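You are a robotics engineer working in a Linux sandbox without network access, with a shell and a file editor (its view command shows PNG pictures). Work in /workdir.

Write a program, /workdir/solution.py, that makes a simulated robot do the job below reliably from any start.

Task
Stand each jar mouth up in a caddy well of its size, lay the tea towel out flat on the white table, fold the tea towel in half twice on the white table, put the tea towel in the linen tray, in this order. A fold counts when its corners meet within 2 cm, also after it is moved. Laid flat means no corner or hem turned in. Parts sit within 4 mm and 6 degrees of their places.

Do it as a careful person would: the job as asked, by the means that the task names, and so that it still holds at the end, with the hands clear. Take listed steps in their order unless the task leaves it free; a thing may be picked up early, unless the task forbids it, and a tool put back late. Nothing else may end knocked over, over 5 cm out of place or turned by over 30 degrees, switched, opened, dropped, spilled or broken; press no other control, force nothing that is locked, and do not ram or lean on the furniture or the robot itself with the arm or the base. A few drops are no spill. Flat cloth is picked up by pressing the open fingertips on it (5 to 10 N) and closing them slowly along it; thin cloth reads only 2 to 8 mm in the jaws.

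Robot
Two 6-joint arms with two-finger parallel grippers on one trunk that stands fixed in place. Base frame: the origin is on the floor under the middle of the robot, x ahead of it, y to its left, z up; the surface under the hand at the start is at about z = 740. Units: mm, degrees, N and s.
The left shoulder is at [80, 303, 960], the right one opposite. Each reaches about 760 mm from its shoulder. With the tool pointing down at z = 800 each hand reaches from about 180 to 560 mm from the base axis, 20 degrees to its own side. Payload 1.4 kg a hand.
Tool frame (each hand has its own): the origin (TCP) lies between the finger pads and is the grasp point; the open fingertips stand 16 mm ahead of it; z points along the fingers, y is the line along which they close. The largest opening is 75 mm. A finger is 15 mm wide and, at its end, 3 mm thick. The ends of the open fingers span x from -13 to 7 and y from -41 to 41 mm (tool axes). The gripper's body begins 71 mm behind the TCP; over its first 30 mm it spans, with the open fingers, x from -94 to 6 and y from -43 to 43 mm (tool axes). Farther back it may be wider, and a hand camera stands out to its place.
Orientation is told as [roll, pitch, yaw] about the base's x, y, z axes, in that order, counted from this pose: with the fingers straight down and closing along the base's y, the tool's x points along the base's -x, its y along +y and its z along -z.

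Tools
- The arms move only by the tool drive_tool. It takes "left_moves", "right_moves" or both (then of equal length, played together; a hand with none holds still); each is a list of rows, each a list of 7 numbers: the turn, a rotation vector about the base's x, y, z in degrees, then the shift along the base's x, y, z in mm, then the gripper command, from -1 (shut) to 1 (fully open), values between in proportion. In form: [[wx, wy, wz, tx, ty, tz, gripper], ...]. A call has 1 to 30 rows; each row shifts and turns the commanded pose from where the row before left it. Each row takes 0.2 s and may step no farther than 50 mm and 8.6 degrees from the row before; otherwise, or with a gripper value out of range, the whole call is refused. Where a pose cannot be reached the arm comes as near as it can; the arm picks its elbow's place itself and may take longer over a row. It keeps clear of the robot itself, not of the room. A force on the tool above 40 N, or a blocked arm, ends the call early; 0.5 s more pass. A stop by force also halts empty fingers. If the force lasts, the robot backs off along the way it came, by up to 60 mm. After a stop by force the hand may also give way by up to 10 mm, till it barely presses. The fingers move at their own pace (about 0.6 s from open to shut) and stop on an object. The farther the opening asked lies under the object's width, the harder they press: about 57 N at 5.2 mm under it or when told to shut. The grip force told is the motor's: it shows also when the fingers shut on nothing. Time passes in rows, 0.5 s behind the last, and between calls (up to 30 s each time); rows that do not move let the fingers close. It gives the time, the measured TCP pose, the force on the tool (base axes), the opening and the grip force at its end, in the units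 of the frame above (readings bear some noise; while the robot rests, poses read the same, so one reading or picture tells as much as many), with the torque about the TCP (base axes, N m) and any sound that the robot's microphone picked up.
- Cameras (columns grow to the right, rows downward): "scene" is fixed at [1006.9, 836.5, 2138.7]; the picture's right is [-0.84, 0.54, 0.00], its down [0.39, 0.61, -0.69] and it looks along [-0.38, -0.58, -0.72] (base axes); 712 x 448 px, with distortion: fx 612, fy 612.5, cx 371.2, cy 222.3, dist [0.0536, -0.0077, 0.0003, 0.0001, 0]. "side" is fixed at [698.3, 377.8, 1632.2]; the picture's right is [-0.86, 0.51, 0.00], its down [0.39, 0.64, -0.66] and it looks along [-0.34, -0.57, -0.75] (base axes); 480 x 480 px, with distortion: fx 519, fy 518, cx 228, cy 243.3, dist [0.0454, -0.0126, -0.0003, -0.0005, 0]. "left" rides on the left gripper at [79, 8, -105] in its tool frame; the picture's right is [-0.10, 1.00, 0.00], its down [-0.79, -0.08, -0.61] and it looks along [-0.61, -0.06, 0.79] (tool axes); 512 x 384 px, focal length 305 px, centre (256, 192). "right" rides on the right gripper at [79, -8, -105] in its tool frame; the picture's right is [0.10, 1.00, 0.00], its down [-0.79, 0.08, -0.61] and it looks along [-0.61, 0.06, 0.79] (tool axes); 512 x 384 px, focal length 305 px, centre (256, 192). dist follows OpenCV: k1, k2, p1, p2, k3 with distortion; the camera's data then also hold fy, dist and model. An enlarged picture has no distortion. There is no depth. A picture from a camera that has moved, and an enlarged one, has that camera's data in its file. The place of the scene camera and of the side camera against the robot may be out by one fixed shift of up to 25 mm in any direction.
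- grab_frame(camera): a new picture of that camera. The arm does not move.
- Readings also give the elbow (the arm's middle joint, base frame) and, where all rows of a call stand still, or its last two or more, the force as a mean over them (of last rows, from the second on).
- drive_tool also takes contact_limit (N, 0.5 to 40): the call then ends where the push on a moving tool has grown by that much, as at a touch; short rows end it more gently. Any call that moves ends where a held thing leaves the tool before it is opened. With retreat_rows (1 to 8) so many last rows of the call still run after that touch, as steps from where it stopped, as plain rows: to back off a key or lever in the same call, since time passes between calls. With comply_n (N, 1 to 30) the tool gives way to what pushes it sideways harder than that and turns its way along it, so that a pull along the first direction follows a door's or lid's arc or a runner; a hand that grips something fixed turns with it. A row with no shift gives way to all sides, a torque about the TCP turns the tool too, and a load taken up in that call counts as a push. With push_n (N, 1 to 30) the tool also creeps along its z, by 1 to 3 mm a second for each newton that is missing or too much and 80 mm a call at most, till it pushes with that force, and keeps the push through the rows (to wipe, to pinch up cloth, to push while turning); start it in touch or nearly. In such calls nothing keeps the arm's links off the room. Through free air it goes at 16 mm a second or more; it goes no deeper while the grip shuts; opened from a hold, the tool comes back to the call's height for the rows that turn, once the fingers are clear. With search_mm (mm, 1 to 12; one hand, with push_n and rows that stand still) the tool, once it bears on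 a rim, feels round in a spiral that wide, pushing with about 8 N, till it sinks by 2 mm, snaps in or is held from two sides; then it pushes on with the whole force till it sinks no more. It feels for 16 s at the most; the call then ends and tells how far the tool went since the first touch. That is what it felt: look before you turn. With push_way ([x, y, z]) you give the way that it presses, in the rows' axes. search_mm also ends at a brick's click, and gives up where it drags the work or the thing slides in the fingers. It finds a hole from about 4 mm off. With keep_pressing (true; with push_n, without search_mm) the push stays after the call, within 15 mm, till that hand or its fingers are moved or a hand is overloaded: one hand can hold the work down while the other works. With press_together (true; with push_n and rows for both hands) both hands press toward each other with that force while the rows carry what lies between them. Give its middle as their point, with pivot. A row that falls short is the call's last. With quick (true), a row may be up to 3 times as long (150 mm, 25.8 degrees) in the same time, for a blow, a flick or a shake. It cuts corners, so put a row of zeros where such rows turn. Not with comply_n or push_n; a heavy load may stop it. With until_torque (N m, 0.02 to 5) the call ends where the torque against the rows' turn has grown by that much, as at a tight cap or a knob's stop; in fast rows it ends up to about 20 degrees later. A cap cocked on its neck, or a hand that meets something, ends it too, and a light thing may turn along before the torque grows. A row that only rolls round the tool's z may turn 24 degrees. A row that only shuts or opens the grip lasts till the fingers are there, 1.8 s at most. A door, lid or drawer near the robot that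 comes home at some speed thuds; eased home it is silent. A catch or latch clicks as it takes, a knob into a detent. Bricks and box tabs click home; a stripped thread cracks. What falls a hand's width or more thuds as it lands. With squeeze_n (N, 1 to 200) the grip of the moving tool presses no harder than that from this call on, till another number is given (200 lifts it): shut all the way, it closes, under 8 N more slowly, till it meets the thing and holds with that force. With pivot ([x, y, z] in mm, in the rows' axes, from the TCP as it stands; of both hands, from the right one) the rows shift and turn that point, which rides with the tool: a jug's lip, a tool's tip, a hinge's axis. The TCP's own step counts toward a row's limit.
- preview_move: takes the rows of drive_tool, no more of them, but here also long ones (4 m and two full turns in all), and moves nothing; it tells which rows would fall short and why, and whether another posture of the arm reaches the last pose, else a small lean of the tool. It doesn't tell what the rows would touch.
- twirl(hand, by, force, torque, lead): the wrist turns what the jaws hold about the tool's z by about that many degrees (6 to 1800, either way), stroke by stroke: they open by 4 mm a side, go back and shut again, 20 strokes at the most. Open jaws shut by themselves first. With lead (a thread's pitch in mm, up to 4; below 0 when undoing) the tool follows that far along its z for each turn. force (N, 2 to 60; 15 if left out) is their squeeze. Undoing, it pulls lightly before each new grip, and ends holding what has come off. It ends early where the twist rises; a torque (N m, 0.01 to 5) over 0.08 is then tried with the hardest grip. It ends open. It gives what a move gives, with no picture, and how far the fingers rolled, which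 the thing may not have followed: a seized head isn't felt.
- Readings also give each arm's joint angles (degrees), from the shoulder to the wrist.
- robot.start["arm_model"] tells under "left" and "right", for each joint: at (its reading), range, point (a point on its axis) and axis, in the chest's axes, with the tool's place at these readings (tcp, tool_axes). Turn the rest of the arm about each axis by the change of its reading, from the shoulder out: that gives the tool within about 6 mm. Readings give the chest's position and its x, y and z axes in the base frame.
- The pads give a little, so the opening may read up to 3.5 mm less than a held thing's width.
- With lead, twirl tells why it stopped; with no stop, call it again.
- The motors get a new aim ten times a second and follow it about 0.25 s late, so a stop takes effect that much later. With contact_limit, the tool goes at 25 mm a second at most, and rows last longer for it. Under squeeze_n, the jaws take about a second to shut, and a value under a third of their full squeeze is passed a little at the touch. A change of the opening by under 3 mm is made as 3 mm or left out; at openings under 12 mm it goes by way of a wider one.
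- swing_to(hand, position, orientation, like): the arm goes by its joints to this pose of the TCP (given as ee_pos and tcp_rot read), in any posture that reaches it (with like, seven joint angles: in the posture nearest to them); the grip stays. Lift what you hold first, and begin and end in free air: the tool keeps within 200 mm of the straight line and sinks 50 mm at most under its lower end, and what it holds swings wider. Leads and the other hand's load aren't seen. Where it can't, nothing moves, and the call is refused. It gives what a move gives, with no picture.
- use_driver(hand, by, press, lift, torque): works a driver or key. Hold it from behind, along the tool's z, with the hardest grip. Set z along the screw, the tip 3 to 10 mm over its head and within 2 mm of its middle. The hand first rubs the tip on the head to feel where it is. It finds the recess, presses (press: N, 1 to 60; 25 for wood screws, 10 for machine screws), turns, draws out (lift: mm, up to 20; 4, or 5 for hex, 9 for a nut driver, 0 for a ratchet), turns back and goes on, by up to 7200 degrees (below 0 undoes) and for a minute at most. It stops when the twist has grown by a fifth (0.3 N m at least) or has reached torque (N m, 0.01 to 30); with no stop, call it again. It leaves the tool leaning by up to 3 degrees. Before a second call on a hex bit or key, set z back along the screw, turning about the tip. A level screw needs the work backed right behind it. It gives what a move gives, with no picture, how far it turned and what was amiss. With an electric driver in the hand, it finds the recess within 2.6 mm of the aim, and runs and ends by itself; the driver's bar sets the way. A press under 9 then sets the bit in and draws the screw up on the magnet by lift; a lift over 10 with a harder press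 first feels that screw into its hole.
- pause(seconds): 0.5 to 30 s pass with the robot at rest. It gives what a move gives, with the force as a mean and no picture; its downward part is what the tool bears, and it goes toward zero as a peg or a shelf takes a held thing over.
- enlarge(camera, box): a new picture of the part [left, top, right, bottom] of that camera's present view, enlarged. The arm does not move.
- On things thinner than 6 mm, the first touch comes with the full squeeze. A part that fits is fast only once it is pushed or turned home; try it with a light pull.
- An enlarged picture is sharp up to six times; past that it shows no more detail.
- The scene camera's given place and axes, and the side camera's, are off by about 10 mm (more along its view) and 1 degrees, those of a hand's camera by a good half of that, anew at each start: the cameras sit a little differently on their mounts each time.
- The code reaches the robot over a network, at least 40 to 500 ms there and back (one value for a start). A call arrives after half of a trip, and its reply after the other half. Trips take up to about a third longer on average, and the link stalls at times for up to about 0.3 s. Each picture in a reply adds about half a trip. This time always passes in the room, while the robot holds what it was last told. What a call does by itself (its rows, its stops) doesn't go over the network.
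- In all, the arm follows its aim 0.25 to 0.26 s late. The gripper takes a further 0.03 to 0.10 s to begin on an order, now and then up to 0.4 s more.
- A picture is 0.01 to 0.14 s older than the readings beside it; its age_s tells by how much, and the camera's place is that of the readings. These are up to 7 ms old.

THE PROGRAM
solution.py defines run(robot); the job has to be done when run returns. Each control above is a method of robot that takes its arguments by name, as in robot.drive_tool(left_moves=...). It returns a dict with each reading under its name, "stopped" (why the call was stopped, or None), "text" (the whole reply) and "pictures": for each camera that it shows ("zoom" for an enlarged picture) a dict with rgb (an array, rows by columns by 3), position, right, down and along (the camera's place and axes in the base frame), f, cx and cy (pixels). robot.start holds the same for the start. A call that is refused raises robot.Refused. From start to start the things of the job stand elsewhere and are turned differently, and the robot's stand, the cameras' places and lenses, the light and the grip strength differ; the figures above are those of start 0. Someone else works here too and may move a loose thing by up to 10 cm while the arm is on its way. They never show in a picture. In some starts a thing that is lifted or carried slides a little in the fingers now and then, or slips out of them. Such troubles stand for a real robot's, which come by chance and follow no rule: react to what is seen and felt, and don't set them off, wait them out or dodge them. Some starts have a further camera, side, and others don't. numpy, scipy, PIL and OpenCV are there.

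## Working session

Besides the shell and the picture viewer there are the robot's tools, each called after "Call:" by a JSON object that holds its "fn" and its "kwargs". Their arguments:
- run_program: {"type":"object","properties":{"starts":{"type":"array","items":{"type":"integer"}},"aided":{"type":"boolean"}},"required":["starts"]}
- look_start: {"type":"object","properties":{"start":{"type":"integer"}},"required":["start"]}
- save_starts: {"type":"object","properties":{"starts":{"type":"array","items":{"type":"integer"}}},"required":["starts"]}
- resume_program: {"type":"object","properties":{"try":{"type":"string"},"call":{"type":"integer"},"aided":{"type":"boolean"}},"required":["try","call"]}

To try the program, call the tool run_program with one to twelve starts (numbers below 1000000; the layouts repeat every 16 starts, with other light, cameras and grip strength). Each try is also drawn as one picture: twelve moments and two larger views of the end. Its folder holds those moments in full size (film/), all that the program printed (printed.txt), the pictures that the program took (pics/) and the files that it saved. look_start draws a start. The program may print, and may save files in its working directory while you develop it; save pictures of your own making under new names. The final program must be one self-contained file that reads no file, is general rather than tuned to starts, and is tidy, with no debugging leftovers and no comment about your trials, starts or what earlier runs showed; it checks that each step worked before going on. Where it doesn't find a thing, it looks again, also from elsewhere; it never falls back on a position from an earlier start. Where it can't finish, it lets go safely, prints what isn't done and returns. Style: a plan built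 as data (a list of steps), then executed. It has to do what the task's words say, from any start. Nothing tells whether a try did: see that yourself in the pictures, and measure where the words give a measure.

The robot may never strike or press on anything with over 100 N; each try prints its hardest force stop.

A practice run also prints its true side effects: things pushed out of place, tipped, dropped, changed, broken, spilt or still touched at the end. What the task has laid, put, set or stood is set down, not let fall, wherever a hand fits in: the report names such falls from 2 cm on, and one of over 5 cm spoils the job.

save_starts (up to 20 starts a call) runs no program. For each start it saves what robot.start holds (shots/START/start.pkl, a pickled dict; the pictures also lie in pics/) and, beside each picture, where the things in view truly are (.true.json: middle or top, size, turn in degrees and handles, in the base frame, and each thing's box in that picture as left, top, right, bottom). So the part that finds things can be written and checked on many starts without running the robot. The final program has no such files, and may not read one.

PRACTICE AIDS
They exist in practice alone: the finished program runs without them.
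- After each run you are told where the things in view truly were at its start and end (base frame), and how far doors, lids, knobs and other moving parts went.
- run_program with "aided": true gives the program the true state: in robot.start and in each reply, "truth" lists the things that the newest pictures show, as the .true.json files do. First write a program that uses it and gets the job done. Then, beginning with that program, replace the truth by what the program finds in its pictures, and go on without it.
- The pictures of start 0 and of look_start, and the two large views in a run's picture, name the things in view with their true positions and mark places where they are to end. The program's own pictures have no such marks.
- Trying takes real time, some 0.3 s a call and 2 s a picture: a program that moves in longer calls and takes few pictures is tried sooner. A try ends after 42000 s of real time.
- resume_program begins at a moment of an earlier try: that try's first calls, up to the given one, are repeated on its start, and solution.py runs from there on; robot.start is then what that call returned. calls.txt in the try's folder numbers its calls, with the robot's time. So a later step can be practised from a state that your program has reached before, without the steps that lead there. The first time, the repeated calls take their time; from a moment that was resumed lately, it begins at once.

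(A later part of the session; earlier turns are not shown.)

```bash
cd /workdir; cat src/45_room.py src/50_station.py src/55_survey.py build.py dev/harness.py dev/x_calib.py dev/fake.py dev/mont.py dev/truth.py
```

```text
# ---------------------------------------------------------------------------------------- the room

TRUNK_HALF, TRUNK_TOP, TRUNK_BOTTOM = np.array([130.0, 420.0]), 895.0, 835.0
FINGER_COUNT = 2 * len(FINGER_BALLS)
SAFE_RADIUS, SAFE_HEIGHT = 490.0, TABLE_Z + 105


def outside_prism(beside, above):
    """Distance from an upright prism, given the distances beside and above it."""
    return np.hypot(np.maximum(beside, 0), np.maximum(above, 0)) + np.minimum(np.maximum(beside, above), 0)


class Room:
    """What is known to stand around the robot."""

    def __init__(self):
        self.table = self.tray = self.caddy = self.jars = None

    def before_wall(self, points):
        """How far points lie short of the wall, which runs along the table's far edge."""
        away = self.table.axes[:, 1] * np.sign(self.table.axes[:, 1] @ self.table.middle)
        return TABLE_HALF[1] - (points - self.table.middle) @ away

    def free_space(self, points, ignore=()):
        """Distance from points to the nearest thing, the table's top aside."""
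        height = points[..., 2]
        beside = abs(points[..., :2]) - TRUNK_HALF
        gaps = [outside_prism(outside_prism(beside[..., 0], beside[..., 1]),
                              np.maximum(height - TRUNK_TOP, TRUNK_BOTTOM - height)),
                norm(points[..., :2]) - 70]
        if self.table:
            gaps.append(self.before_wall(points) - 10)
        for box in (self.caddy, self.tray):
            if box and box not in ignore:
                gaps.append(outside_prism(box.outside(points), height - box.top))
        if self.jars is None:
            gaps.append(height - SAFE_HEIGHT)
        for jar in self.jars or ():
            if jar not in ignore:
                gaps.append(outside_prism(norm(points[..., :2] - jar.foot[:2]) - jar.kind.radius,
                                          height - jar.top))
        return np.min(gaps, axis=0)

    def clearance(self, arm, joints, opening=FULL_OPENING, ignore=()):
        """Distance from an arm to the nearest thing; its fingertips may touch the table."""
        centres, radii = arm.balls(joints, opening)
        over_table = centres[..., 2] - TABLE_Z + np.where(radii < 6, 25, 0)
        gaps = np.minimum(self.free_space(centres, ignore), over_table)
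        if not self.table:
            gaps = np.minimum(gaps, SAFE_RADIUS - norm((centres - arm.base)[..., :2]))
        return (gaps - radii).min(axis=-1)


def gap_between(arm, joints, other, other_joints, openings=(FULL_OPENING, FULL_OPENING)):
    """Distance between the two arms."""
    (mine, my_radii), (theirs, their_radii) = arm.balls(joints, openings[0]), other.balls(other_joints, openings[1])
    squares = ((mine ** 2).sum(-1)[..., :, None] + (theirs ** 2).sum(-1)[..., None, :]
               - 2 * mine @ np.swapaxes(theirs, -1, -2))
    return (np.sqrt(np.maximum(squares, 0)) - my_radii[:, None] - their_radii).min(axis=(-1, -2))


# -------------------------------------------------------------------------- getting about, looking

FOLDED = np.array([0, -35, 115, 75, 0, 0]) * DEG
CLEAR_ROWS = 150


class Station:
    """The robot at its table: safe travel, pictures and the calibration."""

    def __init__(self, robot):
        self.rig, self.room = Rig(robot), Room()
        self.arms = self.rig.arms
        hands = {arm.name: arm for arm in self.arms}
        self.cameras = {name: Camera(name, picture, hands.get(name))
                        for name, picture in robot.start["pictures"].items()}
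        self.fixed = [camera for camera in self.cameras.values() if not camera.arm]
        self.calibration = Calibration(self.arms, self.cameras.values())
        self.random = np.random.default_rng(0)

    def clearance(self, arm, joints, opening=FULL_OPENING, ignore=()):
        """Distance from an arm to the room and to the other arm as it stands."""
        other = self.rig.other(arm)
        return np.minimum(self.room.clearance(arm, joints, opening, ignore),
                          gap_between(arm, joints, other, other.joints, (opening, other.width)) - 5)

    def route(self, arm, goal, ignore=()):
        """A joint path to the goal that keeps clear, by way of raised postures if need be."""
        start, opening = arm.joints, max(arm.opening, arm.width)
        ends = self.clearance(arm, np.array([start, goal]), opening, ignore)

        def detours(q):
            position, tool = arm.forward(q)
            poses = [position + 50 * UP, position + 110 * UP, position - 70 * tool[:, 2] + 40 * UP]
            postures = [q] + [arm.inverse(p, tool) for p in poses]
            postures += [q - np.array([0, lift, 0, 0, 0, 0]) * DEG for lift in (15, 30)]
            postures.append(np.concatenate([q[:1], FOLDED[1:]]))
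            return [p for p in postures if p is q or arm.slack(p) > 0]

        def length(vias):
            return abs(np.diff([start, *vias, goal], axis=0)).max(axis=1).sum()

        for vias in sorted(itertools.product(detours(start), detours(goal)), key=length):
            legs = zip((start, *vias), (*vias, goal))
            path = np.vstack([np.linspace(a, b, int(abs(b - a).max() / (2.5 * DEG)) + 2) for a, b in legs])
            way = np.concatenate([[0], np.cumsum(norm(np.diff(arm.forward(path)[0], axis=0)))])
            needed = np.minimum(22, np.minimum(ends[0] + 0.1 * way, ends[1] + 0.1 * (way[-1] - way)) - 3)
            if (self.clearance(arm, path, opening, ignore) > needed).all():
                return path
        raise Trouble(f"the {arm.name} arm has no clear way")

    def travel(self, arm, goal, ignore=(), speed=1.0, rest=1):
        if abs(goal - arm.joints).max() > 1.5 * DEG:
            self.rig.follow({arm: self.route(arm, goal, ignore)}, speed, rest=rest)

    def parking(self, arm):
        """A folded posture, turned away from the other arm."""
        return FOLDED + np.array([55 * arm.side, 0, 0, 0, 0, 0]) * DEG

    def park(self, *arms):
        for arm in arms or self.arms:
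            self.travel(arm, self.parking(arm))

    def look(self, camera, around=None):
        """A new view; with points `around`, enlarged to what holds them, or None if they are out of sight."""
        if around is not None:
            pixels = camera.pixels(around, camera.pose())
            low, high = (np.clip(edge, 0, camera.size).astype(int) for edge in (pixels.min(0), pixels.max(0)))
            if (high - low).min() < 12:
                return None
            if (camera.size / (high - low)).min() > 1.3:
                reply = self.rig.call("enlarge", camera=camera.name, box=[*low.tolist(), *high.tolist()])
                return View(camera, reply["pictures"]["zoom"], self.arms)
        return View(camera, self.rig.call("grab_frame", camera=camera.name)["pictures"][camera.name], self.arms)

    def viewpoints(self, arm, points, count=4000, twist=100 * DEG, margin=15):
        """Random clear postures from which the hand's camera sees all the points past its fingers."""
        camera, target = self.cameras[arm.name], points.mean(axis=0)
        joints = self.random.uniform([-0.9, -0.9, 0.7, 0, -twist / 3, -twist], [0.9, 1.2, 2.6, 1.45, twist / 3, twist],
                                     (10 * count, 6))
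        joints[:, 0] += bearing(target - arm.base)
        pixels = camera.pixels(points, arm.camera(joints))
        beside = abs(pixels[..., 0] - camera.centre[0])
        lowest = CLEAR_ROWS + np.where(beside < 55, 120, np.maximum(beside - 110, 0))
        seen = (beside < camera.centre[0] - margin) & (pixels[..., 1] > margin) & (pixels[..., 1] < lowest)
        joints = joints[seen.all(axis=1) & (arm.slack(joints) > 0)][:400]
        return joints[self.clearance(arm, joints) > 28]


def surroundings(points, margin, rise=0.0):
    """The corners of boxes around points, for choosing what to enlarge."""
    steps = np.array(list(itertools.product((-margin, margin), (-margin, margin), (0, rise))))
    return (np.reshape(points, (-1, 1, 3)) + steps).reshape(-1, 3)


# ------------------------------------------------------------------------- getting to know the room

def sight_caddy(station, view):
    """Registers the caddy in a view whose pose may still be far out; tells whether it was seen."""
    room, calibration = station.room, station.calibration
    found = view and find_caddy(view)
    if found:
        room.caddy = room.caddy or calibration.add_landmark(Landmark.caddy(found[0]))
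        align_to_wells(view, room.caddy, found[1])
    if not (found and calibration.register(view, [room.caddy], reach_mm=7)):
        return False
    calibration.solve()
    return True


def search_caddy(station):
    """Sweeps the hands' cameras over the table till one shows the caddy."""
    for pitch, swivel, arm in itertools.product((75, 55), (0, -35, 35, 70, -70), station.arms):
        posture = np.array([swivel * arm.side, -35, 110, pitch, 0, 0]) * DEG
        if station.clearance(arm, posture) > 25:
            station.travel(arm, posture)
            if sight_caddy(station, station.look(station.cameras[arm.name])):
                return arm
    raise Trouble("the caddy is not in sight")


def calibrate_arm(station, arm, wanted=5):
    """Shows the caddy to a hand's camera from the postures that tell most about the arm."""
    camera, calibration, views, seen = station.cameras[arm.name], station.calibration, [], 0
    for _ in range(2 * wanted + 2):
        caddy = station.room.caddy
        wells = caddy.to_room(np.array([[x, y, CADDY_TOP] for x in (-135, 135) for y in (-25, 25)]))
        postures = station.viewpoints(arm, wells, margin=15 if seen else 35)[:60]
        if not len(postures):
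            continue
        station.travel(arm, max(postures, key=lambda q: calibration.worth(camera, q, caddy)
                                - 0.4 * abs(q - arm.joints).max()), rest=2)
        views.append(station.look(camera))
        view = views[-1]
        if view.scale(caddy.middle) < 0.62:
            view = station.look(camera, surroundings(caddy.corners, 25 if seen > 1 else 70))
        seen += sight_caddy(station, view)
        if seen == wanted:
            break
    tips = find_fingertips(camera, views) if len(views) > 2 else None
    if tips is not None:
        calibration.fingertips[camera] = tips
        calibration.solve()
    if seen < 3:
        raise Trouble(f"the {arm.name} camera did not make out the caddy often enough")
    return views


def calibrate(station):
    first = search_caddy(station)
    views = []
    for arm in (first, station.rig.other(first)):
        station.park(station.rig.other(arm))
        views += calibrate_arm(station, arm)
    station.park()
    for camera in list(station.fixed):
        sight_caddy(station, station.look(camera, surroundings(station.room.caddy.corners, 130)))
        if not sight_caddy(station, station.look(camera, surroundings(station.room.caddy.corners, 30))):
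            station.fixed.remove(camera)
    return views


import glob,sys
s=''.join(open(f).read() for f in sorted(glob.glob('/workdir/src/*.py'))).rstrip()+'\n'
open('/workdir/dev/sol.py','w').write(s)
if len(sys.argv)>1:
    s+='\n\n'+open('/workdir/dev/harness.py').read()+'\n'+open('/workdir/dev/'+sys.argv[1]).read()
open('/workdir/solution.py','w').write(s)
compile(s,'solution.py','exec'); print(len(s.split('\n')),'lines')
import sys,os,time,pickle,traceback,resource
np.set_printoptions(precision=2,suppress=True,linewidth=200)
class Spy:
    def __init__(s,robot):
        s.robot=robot; s.start=robot.start; s.Refused=robot.Refused; s.t0=time.time(); s.n=0; s.time=0; s.truth=robot.start.get('truth')
        s.f=open('log.pk','wb'); s.note('start',{},robot.start)
    def note(s,name,k,r):
        r=dict(r); r['pictures']={c:dict(p,rgb=cv2.imencode('.png',p['rgb'],[cv2.IMWRITE_PNG_COMPRESSION,1])[1]) for c,p in r.get('pictures',{}).items()}
        pickle.dump((name,k,r),s.f); s.f.flush()
    def __getattr__(s,name):
        def call(**k):
            r=getattr(s.robot,name)(**k); s.n+=1; s.time=r.get('time',s.time); s.truth=r.get('truth') or s.truth; s.last=r
            s.note(name,k,r); return r
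        return call
    def thing(s,n): return [t for t in s.truth or [] if n in t['name']]
def say(*a):
    print('[%d %.0fs r%.0f c%.0f]'%(SPY.n,SPY.time,time.time()-SPY.t0,time.process_time()),*a,flush=True)
def startno(): return int(os.getcwd().split('start')[-1].split('_')[0])
def trace(name,show=lambda r,*a,**k:r,owner=None):
    f=getattr(owner,name) if owner else globals()[name]
    def g(*a,**k):
        try: r=f(*a,**k)
        except Trouble as e: say(name,'TROUBLE',e); raise
        t=show(r,*a,**k)
        if t is not ...: say(name,t)
        return r
    if owner: setattr(owner,name,g)
    else: globals()[name]=g
real_run=globals().get('run')
def run(robot):
    global SPY
    SPY=Spy(robot); sys.stdout=open('out.txt','w')
    try: experiment(SPY)
    except Exception: print(traceback.format_exc())
    say('END maxrss',resource.getrusage(resource.RUSAGE_SELF).ru_maxrss//1024)
def dump(obj,name):
    import types
    m=types.ModuleType('sol'); sys.modules['sol']=m
    for k,v in list(globals().items()):
        if isinstance(v,type) and v.__module__ in('<run_path>','__main__','sol'): v.__module__='sol'; setattr(m,k,v)
    pickle.dump(obj,open(name,'wb'))
def experiment(robot):
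    st=Station(robot)
    trace('sight_caddy',lambda r,s,v:(r,v and v.camera.name,v and round(v.focal),s.room.caddy and s.room.caddy.place/[1,1,DEG],round(s.calibration.misses.std(),2)))
    trace('follow',lambda r,s,paths,*a,**k:[(m.name,(p[-1]-m.joints)/DEG,round(norm(m.forward(p[-1])[0]-m.pose[0]),1),m.friction) for m,p in paths.items()],Rig)
    views=calibrate(st)
    for a in st.arms: say(a.name,a.offset/DEG,a.mount_error[:3],a.mount_error[3:]/DEG,st.calibration.fingertips.get(st.cameras[a.name]))
    say(robot.start['truth'][0])
    fixed=[st.look(c) for c in st.cameras.values() if not c.arm]
    sweep=[]
    for arm in st.arms:
        for sw in (35,0,-35,-70):
            st.travel(arm,np.array([sw*arm.side,-20,90,80,0,0])*DEG,rest=2); sweep.append(st.look(st.cameras[arm.name]))
        for d in ([10,0,0],[0,3,0],[-3,0,0],[0,0,-20],[2,-2,0]):
            p,R=arm.pose; g=arm.inverse(p+d,R); n=robot.n; st.rig.follow({arm:[g]}); st.rig.settle({arm:g},0.7); say('settle',robot.n-n,arm.pose[0]-p-d)
        fixed.append(st.look(st.cameras['scene']))
        st.park(arm)
    st.rig.robot=None
    dump((st,views,fixed,sweep),'state.pk')
"""Smoke test: a kinematic stand-in robot that draws only the caddy."""
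import sys,os,runpy,pickle,numpy as np,cv2
sys.path.insert(0,'/workdir/dev'); import sol,truth
from scipy.spatial.transform import Rotation
class R:
    class Refused(Exception): pass
    def __init__(s,n):
        s.start=pickle.load(open(f'/workdir/shots/{n}/start.pkl','rb')); s.start['truth']=truth.things(n); s.r={k:v for k,v in s.start.items() if k!='pictures'}
        s.arms={h:sol.Arm(h,s.r) for h in('left','right')}; s.pose={h:a.forward(a.read) for h,a in s.arms.items()}
        c=s.start['truth'][0]; s.cad=sol.Landmark.caddy([*c['centre'][:2],np.radians(c['yaw']+90)])
    def drive_tool(s,**k):
        for h in s.arms:
            p,R_=s.pose[h]
            for row in k.get(h+'_moves',[]):
                assert np.linalg.norm(row[:3])<=8.6 and np.linalg.norm(row[3:6])<=50,row
                p=p+row[3:6]; R_=sol.from_rotvec(np.radians(row[:3]))@R_; s.r[h+'_width']=(row[6]+1)*37.5; s.r['time']+=.2
            s.pose[h]=p,R_; s.r[h+'_ee_pos']=p; s.r[h+'_tcp_rot']=Rotation.from_matrix(R_@np.diag([-1,1,-1])).as_euler('xyz',degrees=True)
        return dict(s.r)
    def enlarge(s,camera,box=None):
        P=dict(s.start['pictures'][camera]); H,W=P['rgb'].shape[:2]; P.pop('dist',0)
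        if camera in s.arms:
            p,R_=s.pose[camera]; a,b=sol.CAMERA_MOUNT[camera]; P['position']=p+R_@a; P['right'],P['down'],P['along']=(R_@b).T
        if box:
            z=min(W/(box[2]-box[0]),H/(box[3]-box[1])); P['f']*=z; P['cx']=W/2+(P['cx']-(box[0]+box[2])/2)*z; P['cy']=H/2+(P['cy']-(box[1]+box[3])/2)*z
        im=np.full((H,W,3),200,np.uint8)
        def poly(X,c):
            d=(X-P['position'])@np.array([P['right'],P['down'],P['along']]).T
            if d[:,2].min()>10: cv2.fillPoly(im,[((d[:,:2]/d[:,2:]*P['f']+[P['cx']-.5,P['cy']-.5])*16).astype(np.int32)],c,cv2.LINE_AA,4)
        poly(s.cad.corners,(210,160,90))
        for X in s.cad.outlines[0].points.reshape(4,-1,3): poly(s.cad.to_room(X),(90,70,40))
        P['rgb']=im; return {'pictures':{('zoom' if box else camera):P},'stopped':None}
    grab_frame=enlarge
os.makedirs('/tmp/fake_start'+sys.argv[1],exist_ok=True); os.chdir('/tmp/fake_start'+sys.argv[1])
runpy.run_path('/workdir/solution.py')['run'](R(int(sys.argv[1])))
import cv2,numpy as np,sys
def mont(ims,cols,out,h=384):
    ims=[cv2.imread(i) if isinstance(i,str) else i for i in ims]
    ims=[cv2.resize(i,(round(i.shape[1]*h/i.shape[0]),h),interpolation=cv2.INTER_AREA) for i in ims]
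    rows=[np.hstack(ims[k:k+cols]) for k in range(0,len(ims),cols)]
    W=max(r.shape[1] for r in rows)
    cv2.imwrite(out,np.vstack([np.pad(r,((0,0),(0,W-r.shape[1]),(0,0))) for r in rows]))
if __name__=='__main__':
    mont(sys.argv[3:],int(sys.argv[1]),'/workdir/view/a.png',int(sys.argv[2]))
import json,pickle
def things(i):
    seen={}
    for c in ['scene','side','right','left']:
        try: L=json.load(open(f'/workdir/shots/{i}/pics/000_{c}.true.json'))['things']
        except FileNotFoundError: continue
        for t in L:
            t.pop('box',None)
            seen[json.dumps(t)]=t
    return list(seen.values())
if __name__=='__main__':
  for i in range(16):
    d=pickle.load(open(f'shots/{i}/start.pkl','rb'))
    print('==',i,d['right_ee_pos'],d['left_ee_pos'],d['pictures']['scene']['position'], d['pictures']['side']['position'])
    for t in things(i):
        if 'centre' not in t: print('  ??',t)
        elif 'jar' in t['name'] and 'caddy' not in t['name']: print('  ',t['name'][:5],t['centre'],t['size'][1:],t['tilt'],end=';')
        elif 'towel' in t['name']: print('\n   towel',t['centre'],t['own_corners'],t['top_z'],t['lies_open'])
        else: print('  ',*list(t.values())[:4])
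```

View /workdir/start0/pics/000_scene.png

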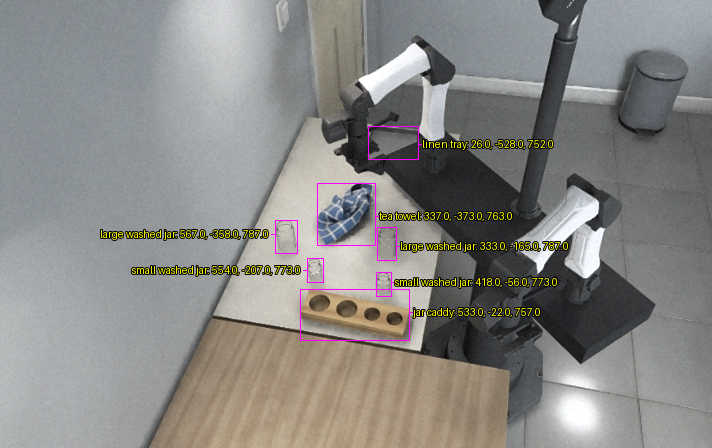

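```bash
cd /workdir; python3 - <<'E'
import re
s=open('src/20_rig.py').read()
old=s[s.index("        lengths = np.max([row_lengths(arm, s) for arm, s in series.items()], axis=0)"):s.index("        for first in range(0, len(steps) - 1, ROWS_PER_CALL):")]
new='''        while True:
            lengths = np.max([row_lengths(arm, s) for arm, s in series.items()], axis=0)
            if lengths.max() <= 1:
                break
            steps = np.hstack([0] + [i + np.arange(1, n + 1) / n for i, n in enumerate(lengths // 1 + 1)])
            series = {arm: resample(s, np.arange(len(s)), steps) for arm, s in series.items()}
'''
s=s.replace(old,new).replace("range(0, len(steps) - 1, ROWS_PER_CALL)","range(0, len(lengths), ROWS_PER_CALL)")
open('src/20_rig.py','w').write(s)
s=open('src/45_room.py').read()
s=s.replace("TRUNK_HALF, TRUNK_TOP, TRUNK_BOTTOM = np.array([130.0, 420.0]), 895.0, 835.0","TRUNK_MIDDLE, TRUNK_HALF = np.array([75.0, 0.0]), np.array([120.0, 465.0])\nTRUNK_BOTTOM, TRUNK_TOP = 840.0, 895.0")
s=s.replace("beside = abs(points[..., :2]) - TRUNK_HALF","beside = abs(points[..., :2] - TRUNK_MIDDLE) - TRUNK_HALF")
open('src/45_room.py','w').write(s)
E
python3 build.py x_calib.py; for n in 2 13; do python3 dev/fake.py $n; tail -22 /tmp/fake_start$n/out.txt | cut -c1-220; done; python3 dev/truth.py | cut -c1-330
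```

```text
1108 lines
[70 79s r4 c4] settle 5 [-1.59  6.05 -2.81]
[71 80s r4 c4] follow [('left', array([ 0.1 ,  0.4 , -0.5 ,  0.43,  0.43,  0.46]), np.float64(0.8), array([0.29, 0.49, 0.49, 0.54, 0.54, 0.54]))]
[75 82s r4 c4] settle 5 [ 0.72  0.53 -0.62]
[76 83s r4 c4] follow [('left', array([-0.1 , -0.42,  0.45,  0.43, -0.43, -0.46]), np.float64(3.9), array([0.29, 0.49, 0.49, 0.54, 0.54, 0.54]))]
[80 84s r4 c4] settle 5 [ 1.55 -5.87  2.67]
[82 88s r4 c4] follow [('left', array([-0.1 ,  0.37, -0.45, -0.42,  0.43,  0.46]), np.float64(4.0), array([0.26, 0.49, 0.44, 0.54, 0.54, 0.54]))]
[83 90s r4 c5] follow [('right', array([-0.23, -0.69,  0.66, -0.48, -0.64,  0.51]), np.float64(1.7), array([0.6 , 0.73, 0.66, 0.54, 0.81, 0.6 ]))]
[85 91s r4 c5] follow [('right', array([-0.21,  0.63, -0.6 ,  0.43,  0.64, -0.51]), np.float64(3.2), array([0.54, 0.73, 0.66, 0.54, 0.81, 0.6 ]))]
[87 93s r4 c5] follow [('right', array([-0.19, -0.63,  0.59, -0.43, -0.64,  0.51]), np.float64(1.8), array([0.49, 0.73, 0.66, 0.54, 0.81, 0.6 ]))]
[89 95s r4 c5] follow [('right', array([-0.17,  0.63, -0.6 ,  0.43,  0.64, -0.51]), np.float64(3.1), array([0.44, 0.73, 0.66, 0.54, 0.81, 0.6 ]))]
[91 96s r4 c5] follow [('right', array([ 0.15, -0.63,  0.59,  0.43,  0.64,  0.51]), np.float64(4.7), array([0.44, 0.73, 0.66, 0.54, 0.81, 0.6 ]))]
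[95 97s r4 c5] settle 5 [1.57 7.46 2.46]
[96 98s r4 c5] follow [('right', array([-0.15, -0.64,  0.59,  0.43, -0.64, -0.51]), np.float64(4.7), array([0.44, 0.73, 0.66, 0.54, 0.81, 0.6 ]))]
[100 100s r4 c5] settle 5 [4.22 6.41 2.14]
[101 101s r4 c5] follow [('right', array([-0.15,  0.64, -0.6 ,  0.43, -0.64, -0.51]), np.float64(1.4), array([0.44, 0.73, 0.66, 0.54, 0.81, 0.6 ]))]
[105 102s r4 c5] settle 5 [ 0.64 -2.23 -0.03]
[106 103s r4 c5] follow [('right', array([-0.15,  0.63, -0.61,  0.43, -0.64, -0.51]), np.float64(1.3), array([0.44, 0.73, 0.6 , 0.54, 0.81, 0.6 ]))]
[110 105s r4 c5] settle 5 [ 0.77 -1.96  0.16]
[111 105s r4 c5] follow [('right', array([ 0.15,  0.63, -0.55, -0.43,  0.64,  0.51]), np.float64(4.5), array([0.44, 0.73, 0.6 , 0.54, 0.81, 0.6 ]))]
[115 107s r4 c5] settle 5 [-4.04 -6.09 -2.32]
[117 111s r4 c5] follow [('right', array([ 0.15,  0.57, -0.55, -0.43, -0.64, -0.51]), np.float64(4.7), array([0.4 , 0.73, 0.54, 0.54, 0.81, 0.6 ]))]
[117 111s r4 c5] END maxrss 138
[64 69s r4 c4] settle 5 [-1.43  6.4  -2.62]
[65 70s r4 c4] follow [('left', array([ 0.14,  0.5 , -0.55,  0.39,  0.52,  0.42]), np.float64(1.2), array([0.4 , 0.6 , 0.54, 0.49, 0.66, 0.49]))]
[69 72s r4 c4] settle 5 [ 0.7   1.35 -0.62]
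[70 73s r4 c4] follow [('left', array([-0.14, -0.5 ,  0.49,  0.39, -0.53, -0.42]), np.float64(4.0), array([0.4 , 0.6 , 0.54, 0.49, 0.66, 0.49]))]
[74 74s r4 c4] settle 5 [ 1.36 -6.18  2.47]
[76 78s r4 c4] follow [('left', array([-0.14,  0.46, -0.5 , -0.39,  0.52,  0.42]), np.float64(4.2), array([0.36, 0.6 , 0.49, 0.49, 0.66, 0.49]))]
[77 80s r4 c4] follow [('right', array([-0.19, -0.51,  0.49, -0.53, -0.65,  0.51]), np.float64(1.5), array([0.49, 0.54, 0.49, 0.6 , 0.82, 0.6 ]))]
[79 81s r4 c4] follow [('right', array([-0.17,  0.46, -0.44,  0.47,  0.65, -0.51]), np.float64(2.9), array([0.44, 0.54, 0.49, 0.6 , 0.82, 0.6 ]))]
[81 83s r4 c4] follow [('right', array([-0.15, -0.46,  0.44, -0.48, -0.65,  0.51]), np.float64(1.7), array([0.4 , 0.54, 0.49, 0.6 , 0.82, 0.6 ]))]
[83 85s r4 c5] follow [('right', array([-0.14,  0.46, -0.44,  0.47,  0.65, -0.51]), np.float64(2.8), array([0.36, 0.54, 0.49, 0.6 , 0.82, 0.6 ]))]
[85 86s r4 c5] follow [('right', array([ 0.13, -0.46,  0.44,  0.47,  0.65,  0.51]), np.float64(4.2), array([0.36, 0.54, 0.49, 0.6 , 0.82, 0.6 ]))]
[89 87s r4 c5] settle 5 [1.02 6.72 2.26]
[90 88s r4 c5] follow [('right', array([-0.13, -0.47,  0.44,  0.47, -0.65, -0.51]), np.float64(4.2), array([0.36, 0.54, 0.49, 0.6 , 0.82, 0.6 ]))]
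[94 90s r4 c5] settle 5 [4.07 5.48 2.02]
[95 91s r4 c5] follow [('right', array([-0.13,  0.47, -0.45,  0.47, -0.65, -0.51]), np.float64(1.0), array([0.36, 0.54, 0.49, 0.6 , 0.82, 0.6 ]))]
[99 92s r4 c5] settle 5 [ 1.42 -0.87  0.34]
[100 93s r4 c5] follow [('right', array([-0.13,  0.46, -0.46,  0.47, -0.65, -0.51]), np.float64(1.0), array([0.36, 0.54, 0.44, 0.6 , 0.82, 0.6 ]))]
[104 95s r4 c5] settle 5 [ 1.49 -0.69  0.54]
[105 95s r4 c5] follow [('right', array([ 0.13,  0.46, -0.41, -0.48,  0.65,  0.51]), np.float64(4.1), array([0.36, 0.54, 0.44, 0.6 , 0.82, 0.6 ]))]
[109 97s r4 c5] settle 5 [-3.93 -5.25 -2.16]
[111 101s r4 c5] follow [('right', array([ 0.13,  0.42, -0.41, -0.48, -0.65, -0.51]), np.float64(4.3), array([0.33, 0.54, 0.4 , 0.6 , 0.82, 0.6 ]))]
[111 101s r4 c5] END maxrss 138
== 0 [278.1, -316.7, 962.7] [316.0, 347.1, 958.7] [1006.9  836.5 2138.7] [ 698.3  377.8 1632.2]
   jar caddy [533.0, -22.0, 757.0] [80.0, 286.0, 34.0] -138.0
   small [554.0, -207.0, 773.0] [42.0, 66.0] 0;   small [418.0, -56.0, 773.0] [42.0, 66.0] 0;   large [567.0, -358.0, 787.0] [56.0, 94.0] 0;   large [333.0, -165.0, 787.0] [56.0, 94.0] 0;
   towel [337.0, -373.0, 763.0] [[355.0, -356.0, 741.0], [214.0, -416.0, 763.0], [297.0, -378.0, 802.0], [461.0, -342.0, 741.0]] 802.0 0.23
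   linen tray [26.0, -528.0, 752.0] [215.0, 255.0, 25.0] -135.0
== 1 [320.4, -90.2, 964.8] [334.6, 211.2, 964.6] [  702.7 -1072.8  1754.8] [ 665.   787.6 1541.1]
   jar caddy [563.0, 397.0, 757.0] [80.0, 286.0, 34.0] -108.0
   small [315.0, 358.0, 773.0] [42.0, 66.0] 0;   small [332.0, 94.0, 773.0] [42.0, 66.0] 0;   large [498.0, 188.0, 787.0] [56.0, 94.0] 0;   large [415.0, 139.0, 787.0] [56.0, 94.0] 0;
   towel [500.0, -30.0, 761.0] [[495.0, -18.0, 745.0], [471.0, -165.0, 755.0], [515.0, -67.0, 799.0], [549.0, 115.0, 741.0]] 799.0 0.24
  ?? {'name': 'white table', 'top': [542.0, -35.0, 740.0], 'size': [910.0, 560.0], 'yaw': 90.0}
  ?? {'name': 'tray', 'top': [442.0, -355.0, 744.0], 'size': [209.0, 249.0], 'yaw': -90.0}
   linen tray [442.0, -355.0, 752.0] [215.0, 255.0, 25.0] -90.0
== 2 [320.2, -92.5, 965.2] [292.6, 161.2, 1006.9] [ 470.8 1073.9 1679.6] [   20.5 -1052.6  1681.3]
   jar caddy [388.0, 342.0, 757.0] [80.0, 286.0, 34.0] 92.0
   small [615.0, 170.0, 773.0] [42.0, 66.0] 0;   small [284.0, 156.0, 773.0] [42.0, 66.0] 0;   large [714.0, 223.0, 787.0] [56.0, 94.0] 0;   large [373.0, 167.0, 787.0] [56.0, 94.0] 0;
   towel [504.0, -32.0, 761.0] [[509.0, 8.0, 741.0], [428.0, -138.0, 760.0], [465.0, -54.0, 798.0], [590.0, 75.0, 741.0]] 801.0 0.24
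  ?? {'name': 'white table', 'top': [492.0, -35.0, 740.0], 'size': [910.0, 560.0], 'yaw': 90.0}
  ?? {'name': 'tray', 'top': [392.0, -355.0, 744.0], 'size': [209.0, 249.0], 'yaw': -90.0}
   linen tray [392.0, -355.0, 752.0] [215.0, 255.0, 25.0] -90.0
== 3 [267.5, -39.6, 965.0] [234.2, 492.3, 961.6] [ 650.8 -664.6 1683.3] [ 376.1  580.2 1748.9]
   jar caddy [454.0, 357.0, 757.0] [80.0, 286.0, 34.0] 86.0
   small [707.0, 265.0, 773.0] [42.0, 66.0] 0;   small [464.0, 206.0, 773.0] [42.0, 66.0] 0;   large [567.0, 248.0, 787.0] [56.0, 94.0] 0;   large [391.0, 79.0, 787.0] [56.0, 94.0] 0;
   towel [543.0, -67.0, 764.0] [[541.0, -45.0, 741.0], [496.0, -157.0, 764.0], [516.0, -87.0, 823.0], [559.0, 83.0, 741.0]] 823.0 0.22
  ?? {'name': 'white table', 'top': [542.0, -35.0, 740.0], 'size': [910.0, 560.0], 'yaw': 90.0}
  ?? {'name': 'tray', 'top': [442.0, -355.0, 744.0], 'size': [209.0, 249.0], 'yaw': -90.0}
   linen tray [442.0, -355.0, 752.0] [215.0, 255.0, 25.0] -90.0
== 4 [259.9, -89.7, 1020.5] [252.9, 472.0, 985.2] [ 659.1 -870.2 1511.1] [ 686.2  830.8 1455.7]
   jar caddy [452.0, 300.0, 757.0] [80.0, 286.0, 34.0] -90.0
   small [565.0, 141.0, 773.0] [42.0, 66.0] 0;   small [347.0, 211.0, 773.0] [42.0, 66.0] 0;   large [668.0, 85.0, 787.0] [56.0, 94.0] 0;   large [395.0, 97.0, 787.0] [56.0, 94.0] 0;
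   towel [509.0, -115.0, 758.0] [[502.0, -95.0, 743.0], [425.0, -222.0, 767.0], [550.0, -180.0, 765.0], [556.0, 28.0, 741.0]] 805.0 0.27
  ?? {'name': 'white table', 'top': [542.0, -85.0, 740.0], 'size': [910.0, 560.0], 'yaw': 90.0}
  ?? {'name': 'tray', 'top': [442.0, -405.0, 744.0], 'size': [209.0, 249.0], 'yaw': -90.0}
== 5 [310.1, -118.6, 996.9] [273.0, 455.3, 962.3] [ 535.6 -964.3 1456.8] [  593.8 -1601.8  1846.5]
   jar caddy [436.0, 262.0, 757.0] [80.0, 286.0, 34.0] -91.0
   small [424.0, 127.0, 773.0] [42.0, 66.0] 0;   small [323.0, 125.0, 773.0] [42.0, 66.0] 0;   large [650.0, 43.0, 787.0] [56.0, 94.0] 0;   large [344.0, 44.0, 787.0] [56.0, 94.0] 0;
   towel [447.0, -171.0, 760.0] [[466.0, -151.0, 741.0], [368.0, -294.0, 755.0], [400.0, -192.0, 792.0], [543.0, -88.0, 741.0]] 793.0 0.24
  ?? {'name': 'white table', 'top': [492.0, -135.0, 740.0], 'size': [910.0, 560.0], 'yaw': 90.0}
  ?? {'name': 'tray', 'top': [392.0, -455.0, 744.0], 'size': [209.0, 249.0], 'yaw': -90.0}
   linen tray [392.0, -455.0, 752.0] [215.0, 255.0, 25.0] -90.0
== 6 [255.2, -90.3, 997.6] [336.4, 205.5, 965.0] [   79.4 -1147.1  1649.8] [ 388.4 1115.  1650. ]
   jar caddy [455.0, 346.0, 757.0] [80.0, 286.0, 34.0] 117.0
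   small [626.0, 186.0, 773.0] [42.0, 66.0] 0;   small [253.0, 321.0, 773.0] [42.0, 66.0] 0;   large [604.0, 61.0, 787.0] [56.0, 94.0] 0;   large [440.0, 172.0, 787.0] [56.0, 94.0] 0;
   towel [485.0, -101.0, 760.0] [[476.0, -88.0, 741.0], [487.0, -232.0, 765.0], [465.0, -139.0, 780.0], [490.0, 55.0, 741.0]] 806.0 0.24
  ?? {'name': 'white table', 'top': [492.0, -85.0, 740.0], 'size': [910.0, 560.0], 'yaw': 90.0}
  ?? {'name': 'tray', 'top': [392.0, -405.0, 744.0], 'size': [209.0, 249.0], 'yaw': -90.0}
   linen tray [392.0, -405.0, 752.0] [215.0, 255.0, 25.0] -90.0
== 7 [315.6, -107.7, 964.7] [296.9, 153.7, 964.9] [ 653.3  785.1 1527.8] [ 244.5 1407.7 1966.2]
   jar caddy [360.0, 380.0, 757.0] [80.0, 286.0, 34.0] -68.0
   small [442.0, 229.0, 773.0] [42.0, 66.0] 0;   small [265.0, 150.0, 773.0] [42.0, 66.0] 0;   large [555.0, 117.0, 787.0] [56.0, 94.0] 0;   large [334.0, 50.0, 787.0] [56.0, 94.0] 0;
   towel [494.0, -107.0, 763.0] [[516.0, -93.0, 741.0], [402.0, -201.0, 763.0], [466.0, -108.0, 798.0], [593.0, -44.0, 741.0]] 803.0 0.23
  ?? {'name': 'white table', 'top': [492.0, -85.0, 740.0], 'size': [910.0, 560.0], 'yaw': 90.0}
  ?? {'name': 'tray', 'top': [392.0, -405.0, 744.0], 'size': [209.0, 249.0], 'yaw': -90.0}
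   linen tray [392.0, -405.0, 752.0] [215.0, 255.0, 25.0] -90.0
== 8 [265.8, -68.9, 996.3] [287.8, 173.5, 1024.4] [ 377.7 -889.9 1549.9] [ 662.1  510.6 1763. ]
   jar caddy [425.0, 351.0, 757.0] [80.0, 286.0, 34.0] -107.0
   small [497.0, 137.0, 773.0] [42.0, 66.0] 0;   small [636.0, 160.0, 773.0] [42.0, 66.0] 0;   large [287.0, 123.0, 787.0] [56.0, 94.0] 0;   large [386.0, 136.0, 787.0] [56.0, 94.0] 0;
   towel [384.0, -96.0, 760.0] [[383.0, -91.0, 741.0], [334.0, -211.0, 765.0], [375.0, -130.0, 787.0], [427.0, 15.0, 743.0]] 796.0 0.25
  ?? {'name': 'white table', 'top': [492.0, -85.0, 740.0], 'size': [910.0, 560.0], 'yaw': 90.0}
  ?? {'name': 'tray', 'top': [392.0, -405.0, 744.0], 'size': [209.0, 249.0], 'yaw': -90.0}
   linen tray [392.0, -405.0, 752.0] [215.0, 255.0, 25.0] -90.0
== 9 [268.2, -53.1, 999.5] [355.6, 253.9, 964.8] [ 563.2 -755.8 1593.9] [-453.9 1169.7 1895.2]
   jar caddy [341.0, 380.0, 757.0] [80.0, 286.0, 34.0] -100.0
   small [348.0, 146.0, 773.0] [42.0, 66.0] 0;   small [639.0, 257.0, 773.0] [42.0, 66.0] 0;   large [497.0, 218.0, 787.0] [56.0, 94.0] 0;   large [301.0, 229.0, 787.0] [56.0, 94.0] 0;
   towel [419.0, -26.0, 761.0] [[428.0, -3.0, 743.0], [353.0, -140.0, 756.0], [407.0, -29.0, 787.0], [479.0, 79.0, 741.0]] 801.0 0.23
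  ?? {'name': 'white table', 'top': [442.0, -35.0, 740.0], 'size': [910.0, 560.0], 'yaw': 90.0}
  ?? {'name': 'tray', 'top': [342.0, -355.0, 744.0], 'size': [209.0, 249.0], 'yaw': -90.0}
   linen tray [342.0, -355.0, 752.0] [215.0, 255.0, 25.0] -90.0
== 10 [265.6, -65.0, 1002.3] [281.1, 182.9, 997.4] [  560.3 -1140.7  1682.5] [ 296.1 1503.9 1904.9]
   jar caddy [369.0, 406.0, 757.0] [80.0, 286.0, 34.0] -54.0
   small [363.0, 144.0, 773.0] [42.0, 66.0] 0;   small [292.0, 236.0, 773.0] [42.0, 66.0] 0;   large [615.0, 221.0, 787.0] [56.0, 94.0] 0;   large [274.0, 146.0, 787.0] [56.0, 94.0] 0;
   towel [481.0, -52.0, 760.0] [[504.0, -45.0, 741.0], [428.0, -164.0, 746.0], [460.0, -77.0, 789.0], [547.0, 46.0, 742.0]] 799.0 0.22
  ?? {'name': 'white table', 'top': [492.0, -35.0, 740.0], 'size': [910.0, 560.0], 'yaw': 90.0}
  ?? {'name': 'tray', 'top': [392.0, -355.0, 744.0], 'size': [209.0, 249.0], 'yaw': -90.0}
   linen tray [392.0, -355.0, 752.0] [215.0, 255.0, 25.0] -90.0
== 11 [265.8, 47.6, 966.4] [157.5, 549.2, 961.6] [ 238.8 1124.7 1439.9] [ 648.5 1792.5 1829.2]
   jar caddy [423.0, 720.0, 757.0] [80.0, 286.0, 34.0] -101.0
   small [590.0, 592.0, 773.0] [42.0, 66.0] 0;   small [389.0, 367.0, 773.0] [42.0, 66.0] 0;   large [483.0, 574.0, 787.0] [56.0, 94.0] 0;   large [337.0, 562.0, 787.0] [56.0, 94.0] 0;
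   towel [476.0, 243.0, 761.0] [[476.0, 262.0, 741.0], [484.0, 99.0, 770.0], [439.0, 230.0, 796.0], [493.0, 400.0, 742.0]] 802.0 0.25
  ?? {'name': 'white table', 'top': [542.0, 265.0, 740.0], 'size': [910.0, 560.0], 'yaw': 90.0}
  ?? {'name': 'tray', 'top': [442.0, -55.0, 744.0], 'size': [209.0, 249.0], 'yaw': -90.0}
   linen tray [442.0, -55.0, 752.0] [215.0, 255.0, 25.0] -90.0
== 12 [269.0, -50.4, 1003.6] [333.4, 213.5, 964.4] [ 564.9  766.8 1616.4] [ 172.1 1322.6 2120.6]
   jar caddy [451.0, 399.0, 757.0] [80.0, 286.0, 34.0] 128.0
   small [354.0, 231.0, 773.0] [42.0, 66.0] 0;   small [248.0, 309.0, 773.0] [42.0, 66.0] 0;   large [596.0, 129.0, 787.0] [56.0, 94.0] 0;   large [217.0, 225.0, 787.0] [56.0, 94.0] 0;
   towel [383.0, -74.0, 760.0] [[394.0, -41.0, 741.0], [314.0, -182.0, 764.0], [353.0, -101.0, 794.0], [453.0, 28.0, 741.0]] 795.0 0.23
  ?? {'name': 'white table', 'top': [442.0, -35.0, 740.0], 'size': [910.0, 560.0], 'yaw': 90.0}
   linen tray [342.0, -355.0, 752.0] [215.0, 255.0, 25.0] -90.0
== 13 [273.3, -381.8, 1014.7] [317.3, 347.2, 962.1] [ 639.2  443.2 1620. ] [ 822.4  813.6 2269.3]
   jar caddy [608.0, -57.0, 757.0] [80.0, 286.0, 34.0] -145.0
   small [547.0, -184.0, 773.0] [42.0, 66.0] 0;   small [411.0, -172.0, 773.0] [42.0, 66.0] 0;   large [427.0, -33.0, 787.0] [56.0, 94.0] 0;   large [275.0, -242.0, 787.0] [56.0, 94.0] 0;
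   towel [332.0, -340.0, 761.0] [[343.0, -320.0, 741.0], [201.0, -398.0, 766.0], [316.0, -359.0, 786.0], [453.0, -282.0, 741.0]] 797.0 0.24
  ?? {'name': 'white table', 'top': [358.0, -408.0, 740.0], 'size': [910.0, 560.0], 'yaw': 45.0}
  ?? {'name': 'tray', 'top': [61.0, -564.0, 744.0], 'size': [209.0, 249.0], 'yaw': -135.0}
   linen tray [61.0, -564.0, 752.0] [215.0, 255.0, 25.0] -135.0
== 14 [321.4, -82.2, 965.8] [291.4, 161.9, 1000.9] [ 504.3  617.7 1672. ] [ 650.1 -660.3 1670.8]
   jar caddy [445.0, 368.0, 757.0] [80.0, 286.0, 34.0] -95.0
   small [413.0, 204.0, 773.0] [42.0, 66.0] 0;   small [320.0, 217.0, 773.0] [42.0, 66.0] 0;   large [642.0, 230.0, 787.0] [56.0, 94.0] 0;   large [315.0, 99.0, 787.0] [56.0, 94.0] 0;
   towel [394.0, -52.0, 760.0] [[412.0, -37.0, 741.0], [339.0, -176.0, 762.0], [375.0, -86.0, 785.0], [458.0, 71.0, 741.0]] 799.0 0.25
  ?? {'name': 'white table', 'top': [492.0, -35.0, 740.0], 'size': [910.0, 560.0], 'yaw': 90.0}
  ?? {'name': 'tray', 'top': [392.0, -355.0, 744.0], 'size': [209.0, 249.0], 'yaw': -90.0}
   linen tray [392.0, -355.0, 752.0] [215.0, 255.0, 25.0] -90.0
== 15 [315.5, -110.5, 965.6] [310.8, 116.1, 965.2] [ 146.1 -938.5 1463.4] [   -8.4 -1557.8  1856.6]
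   jar caddy [320.0, 333.0, 757.0] [80.0, 286.0, 34.0] 52.0
   small [307.0, 114.0, 773.0] [42.0, 66.0] 0;   small [216.0, 122.0, 773.0] [42.0, 66.0] 0;   large [560.0, 179.0, 787.0] [56.0, 94.0] 0;   large [233.0, 26.0, 787.0] [56.0, 94.0] 0;
   towel [350.0, -144.0, 759.0] [[339.0, -132.0, 744.0], [276.0, -260.0, 759.0], [318.0, -159.0, 792.0], [438.0, -34.0, 741.0]] 795.0 0.26
  ?? {'name': 'white table', 'top': [392.0, -135.0, 740.0], 'size': [910.0, 560.0], 'yaw': 90.0}
  ?? {'name': 'tray', 'top': [292.0, -455.0, 744.0], 'size': [209.0, 249.0], 'yaw': -90.0}
   linen tray [292.0, -455.0, 752.0] [215.0, 255.0, 25.0] -90.0
```

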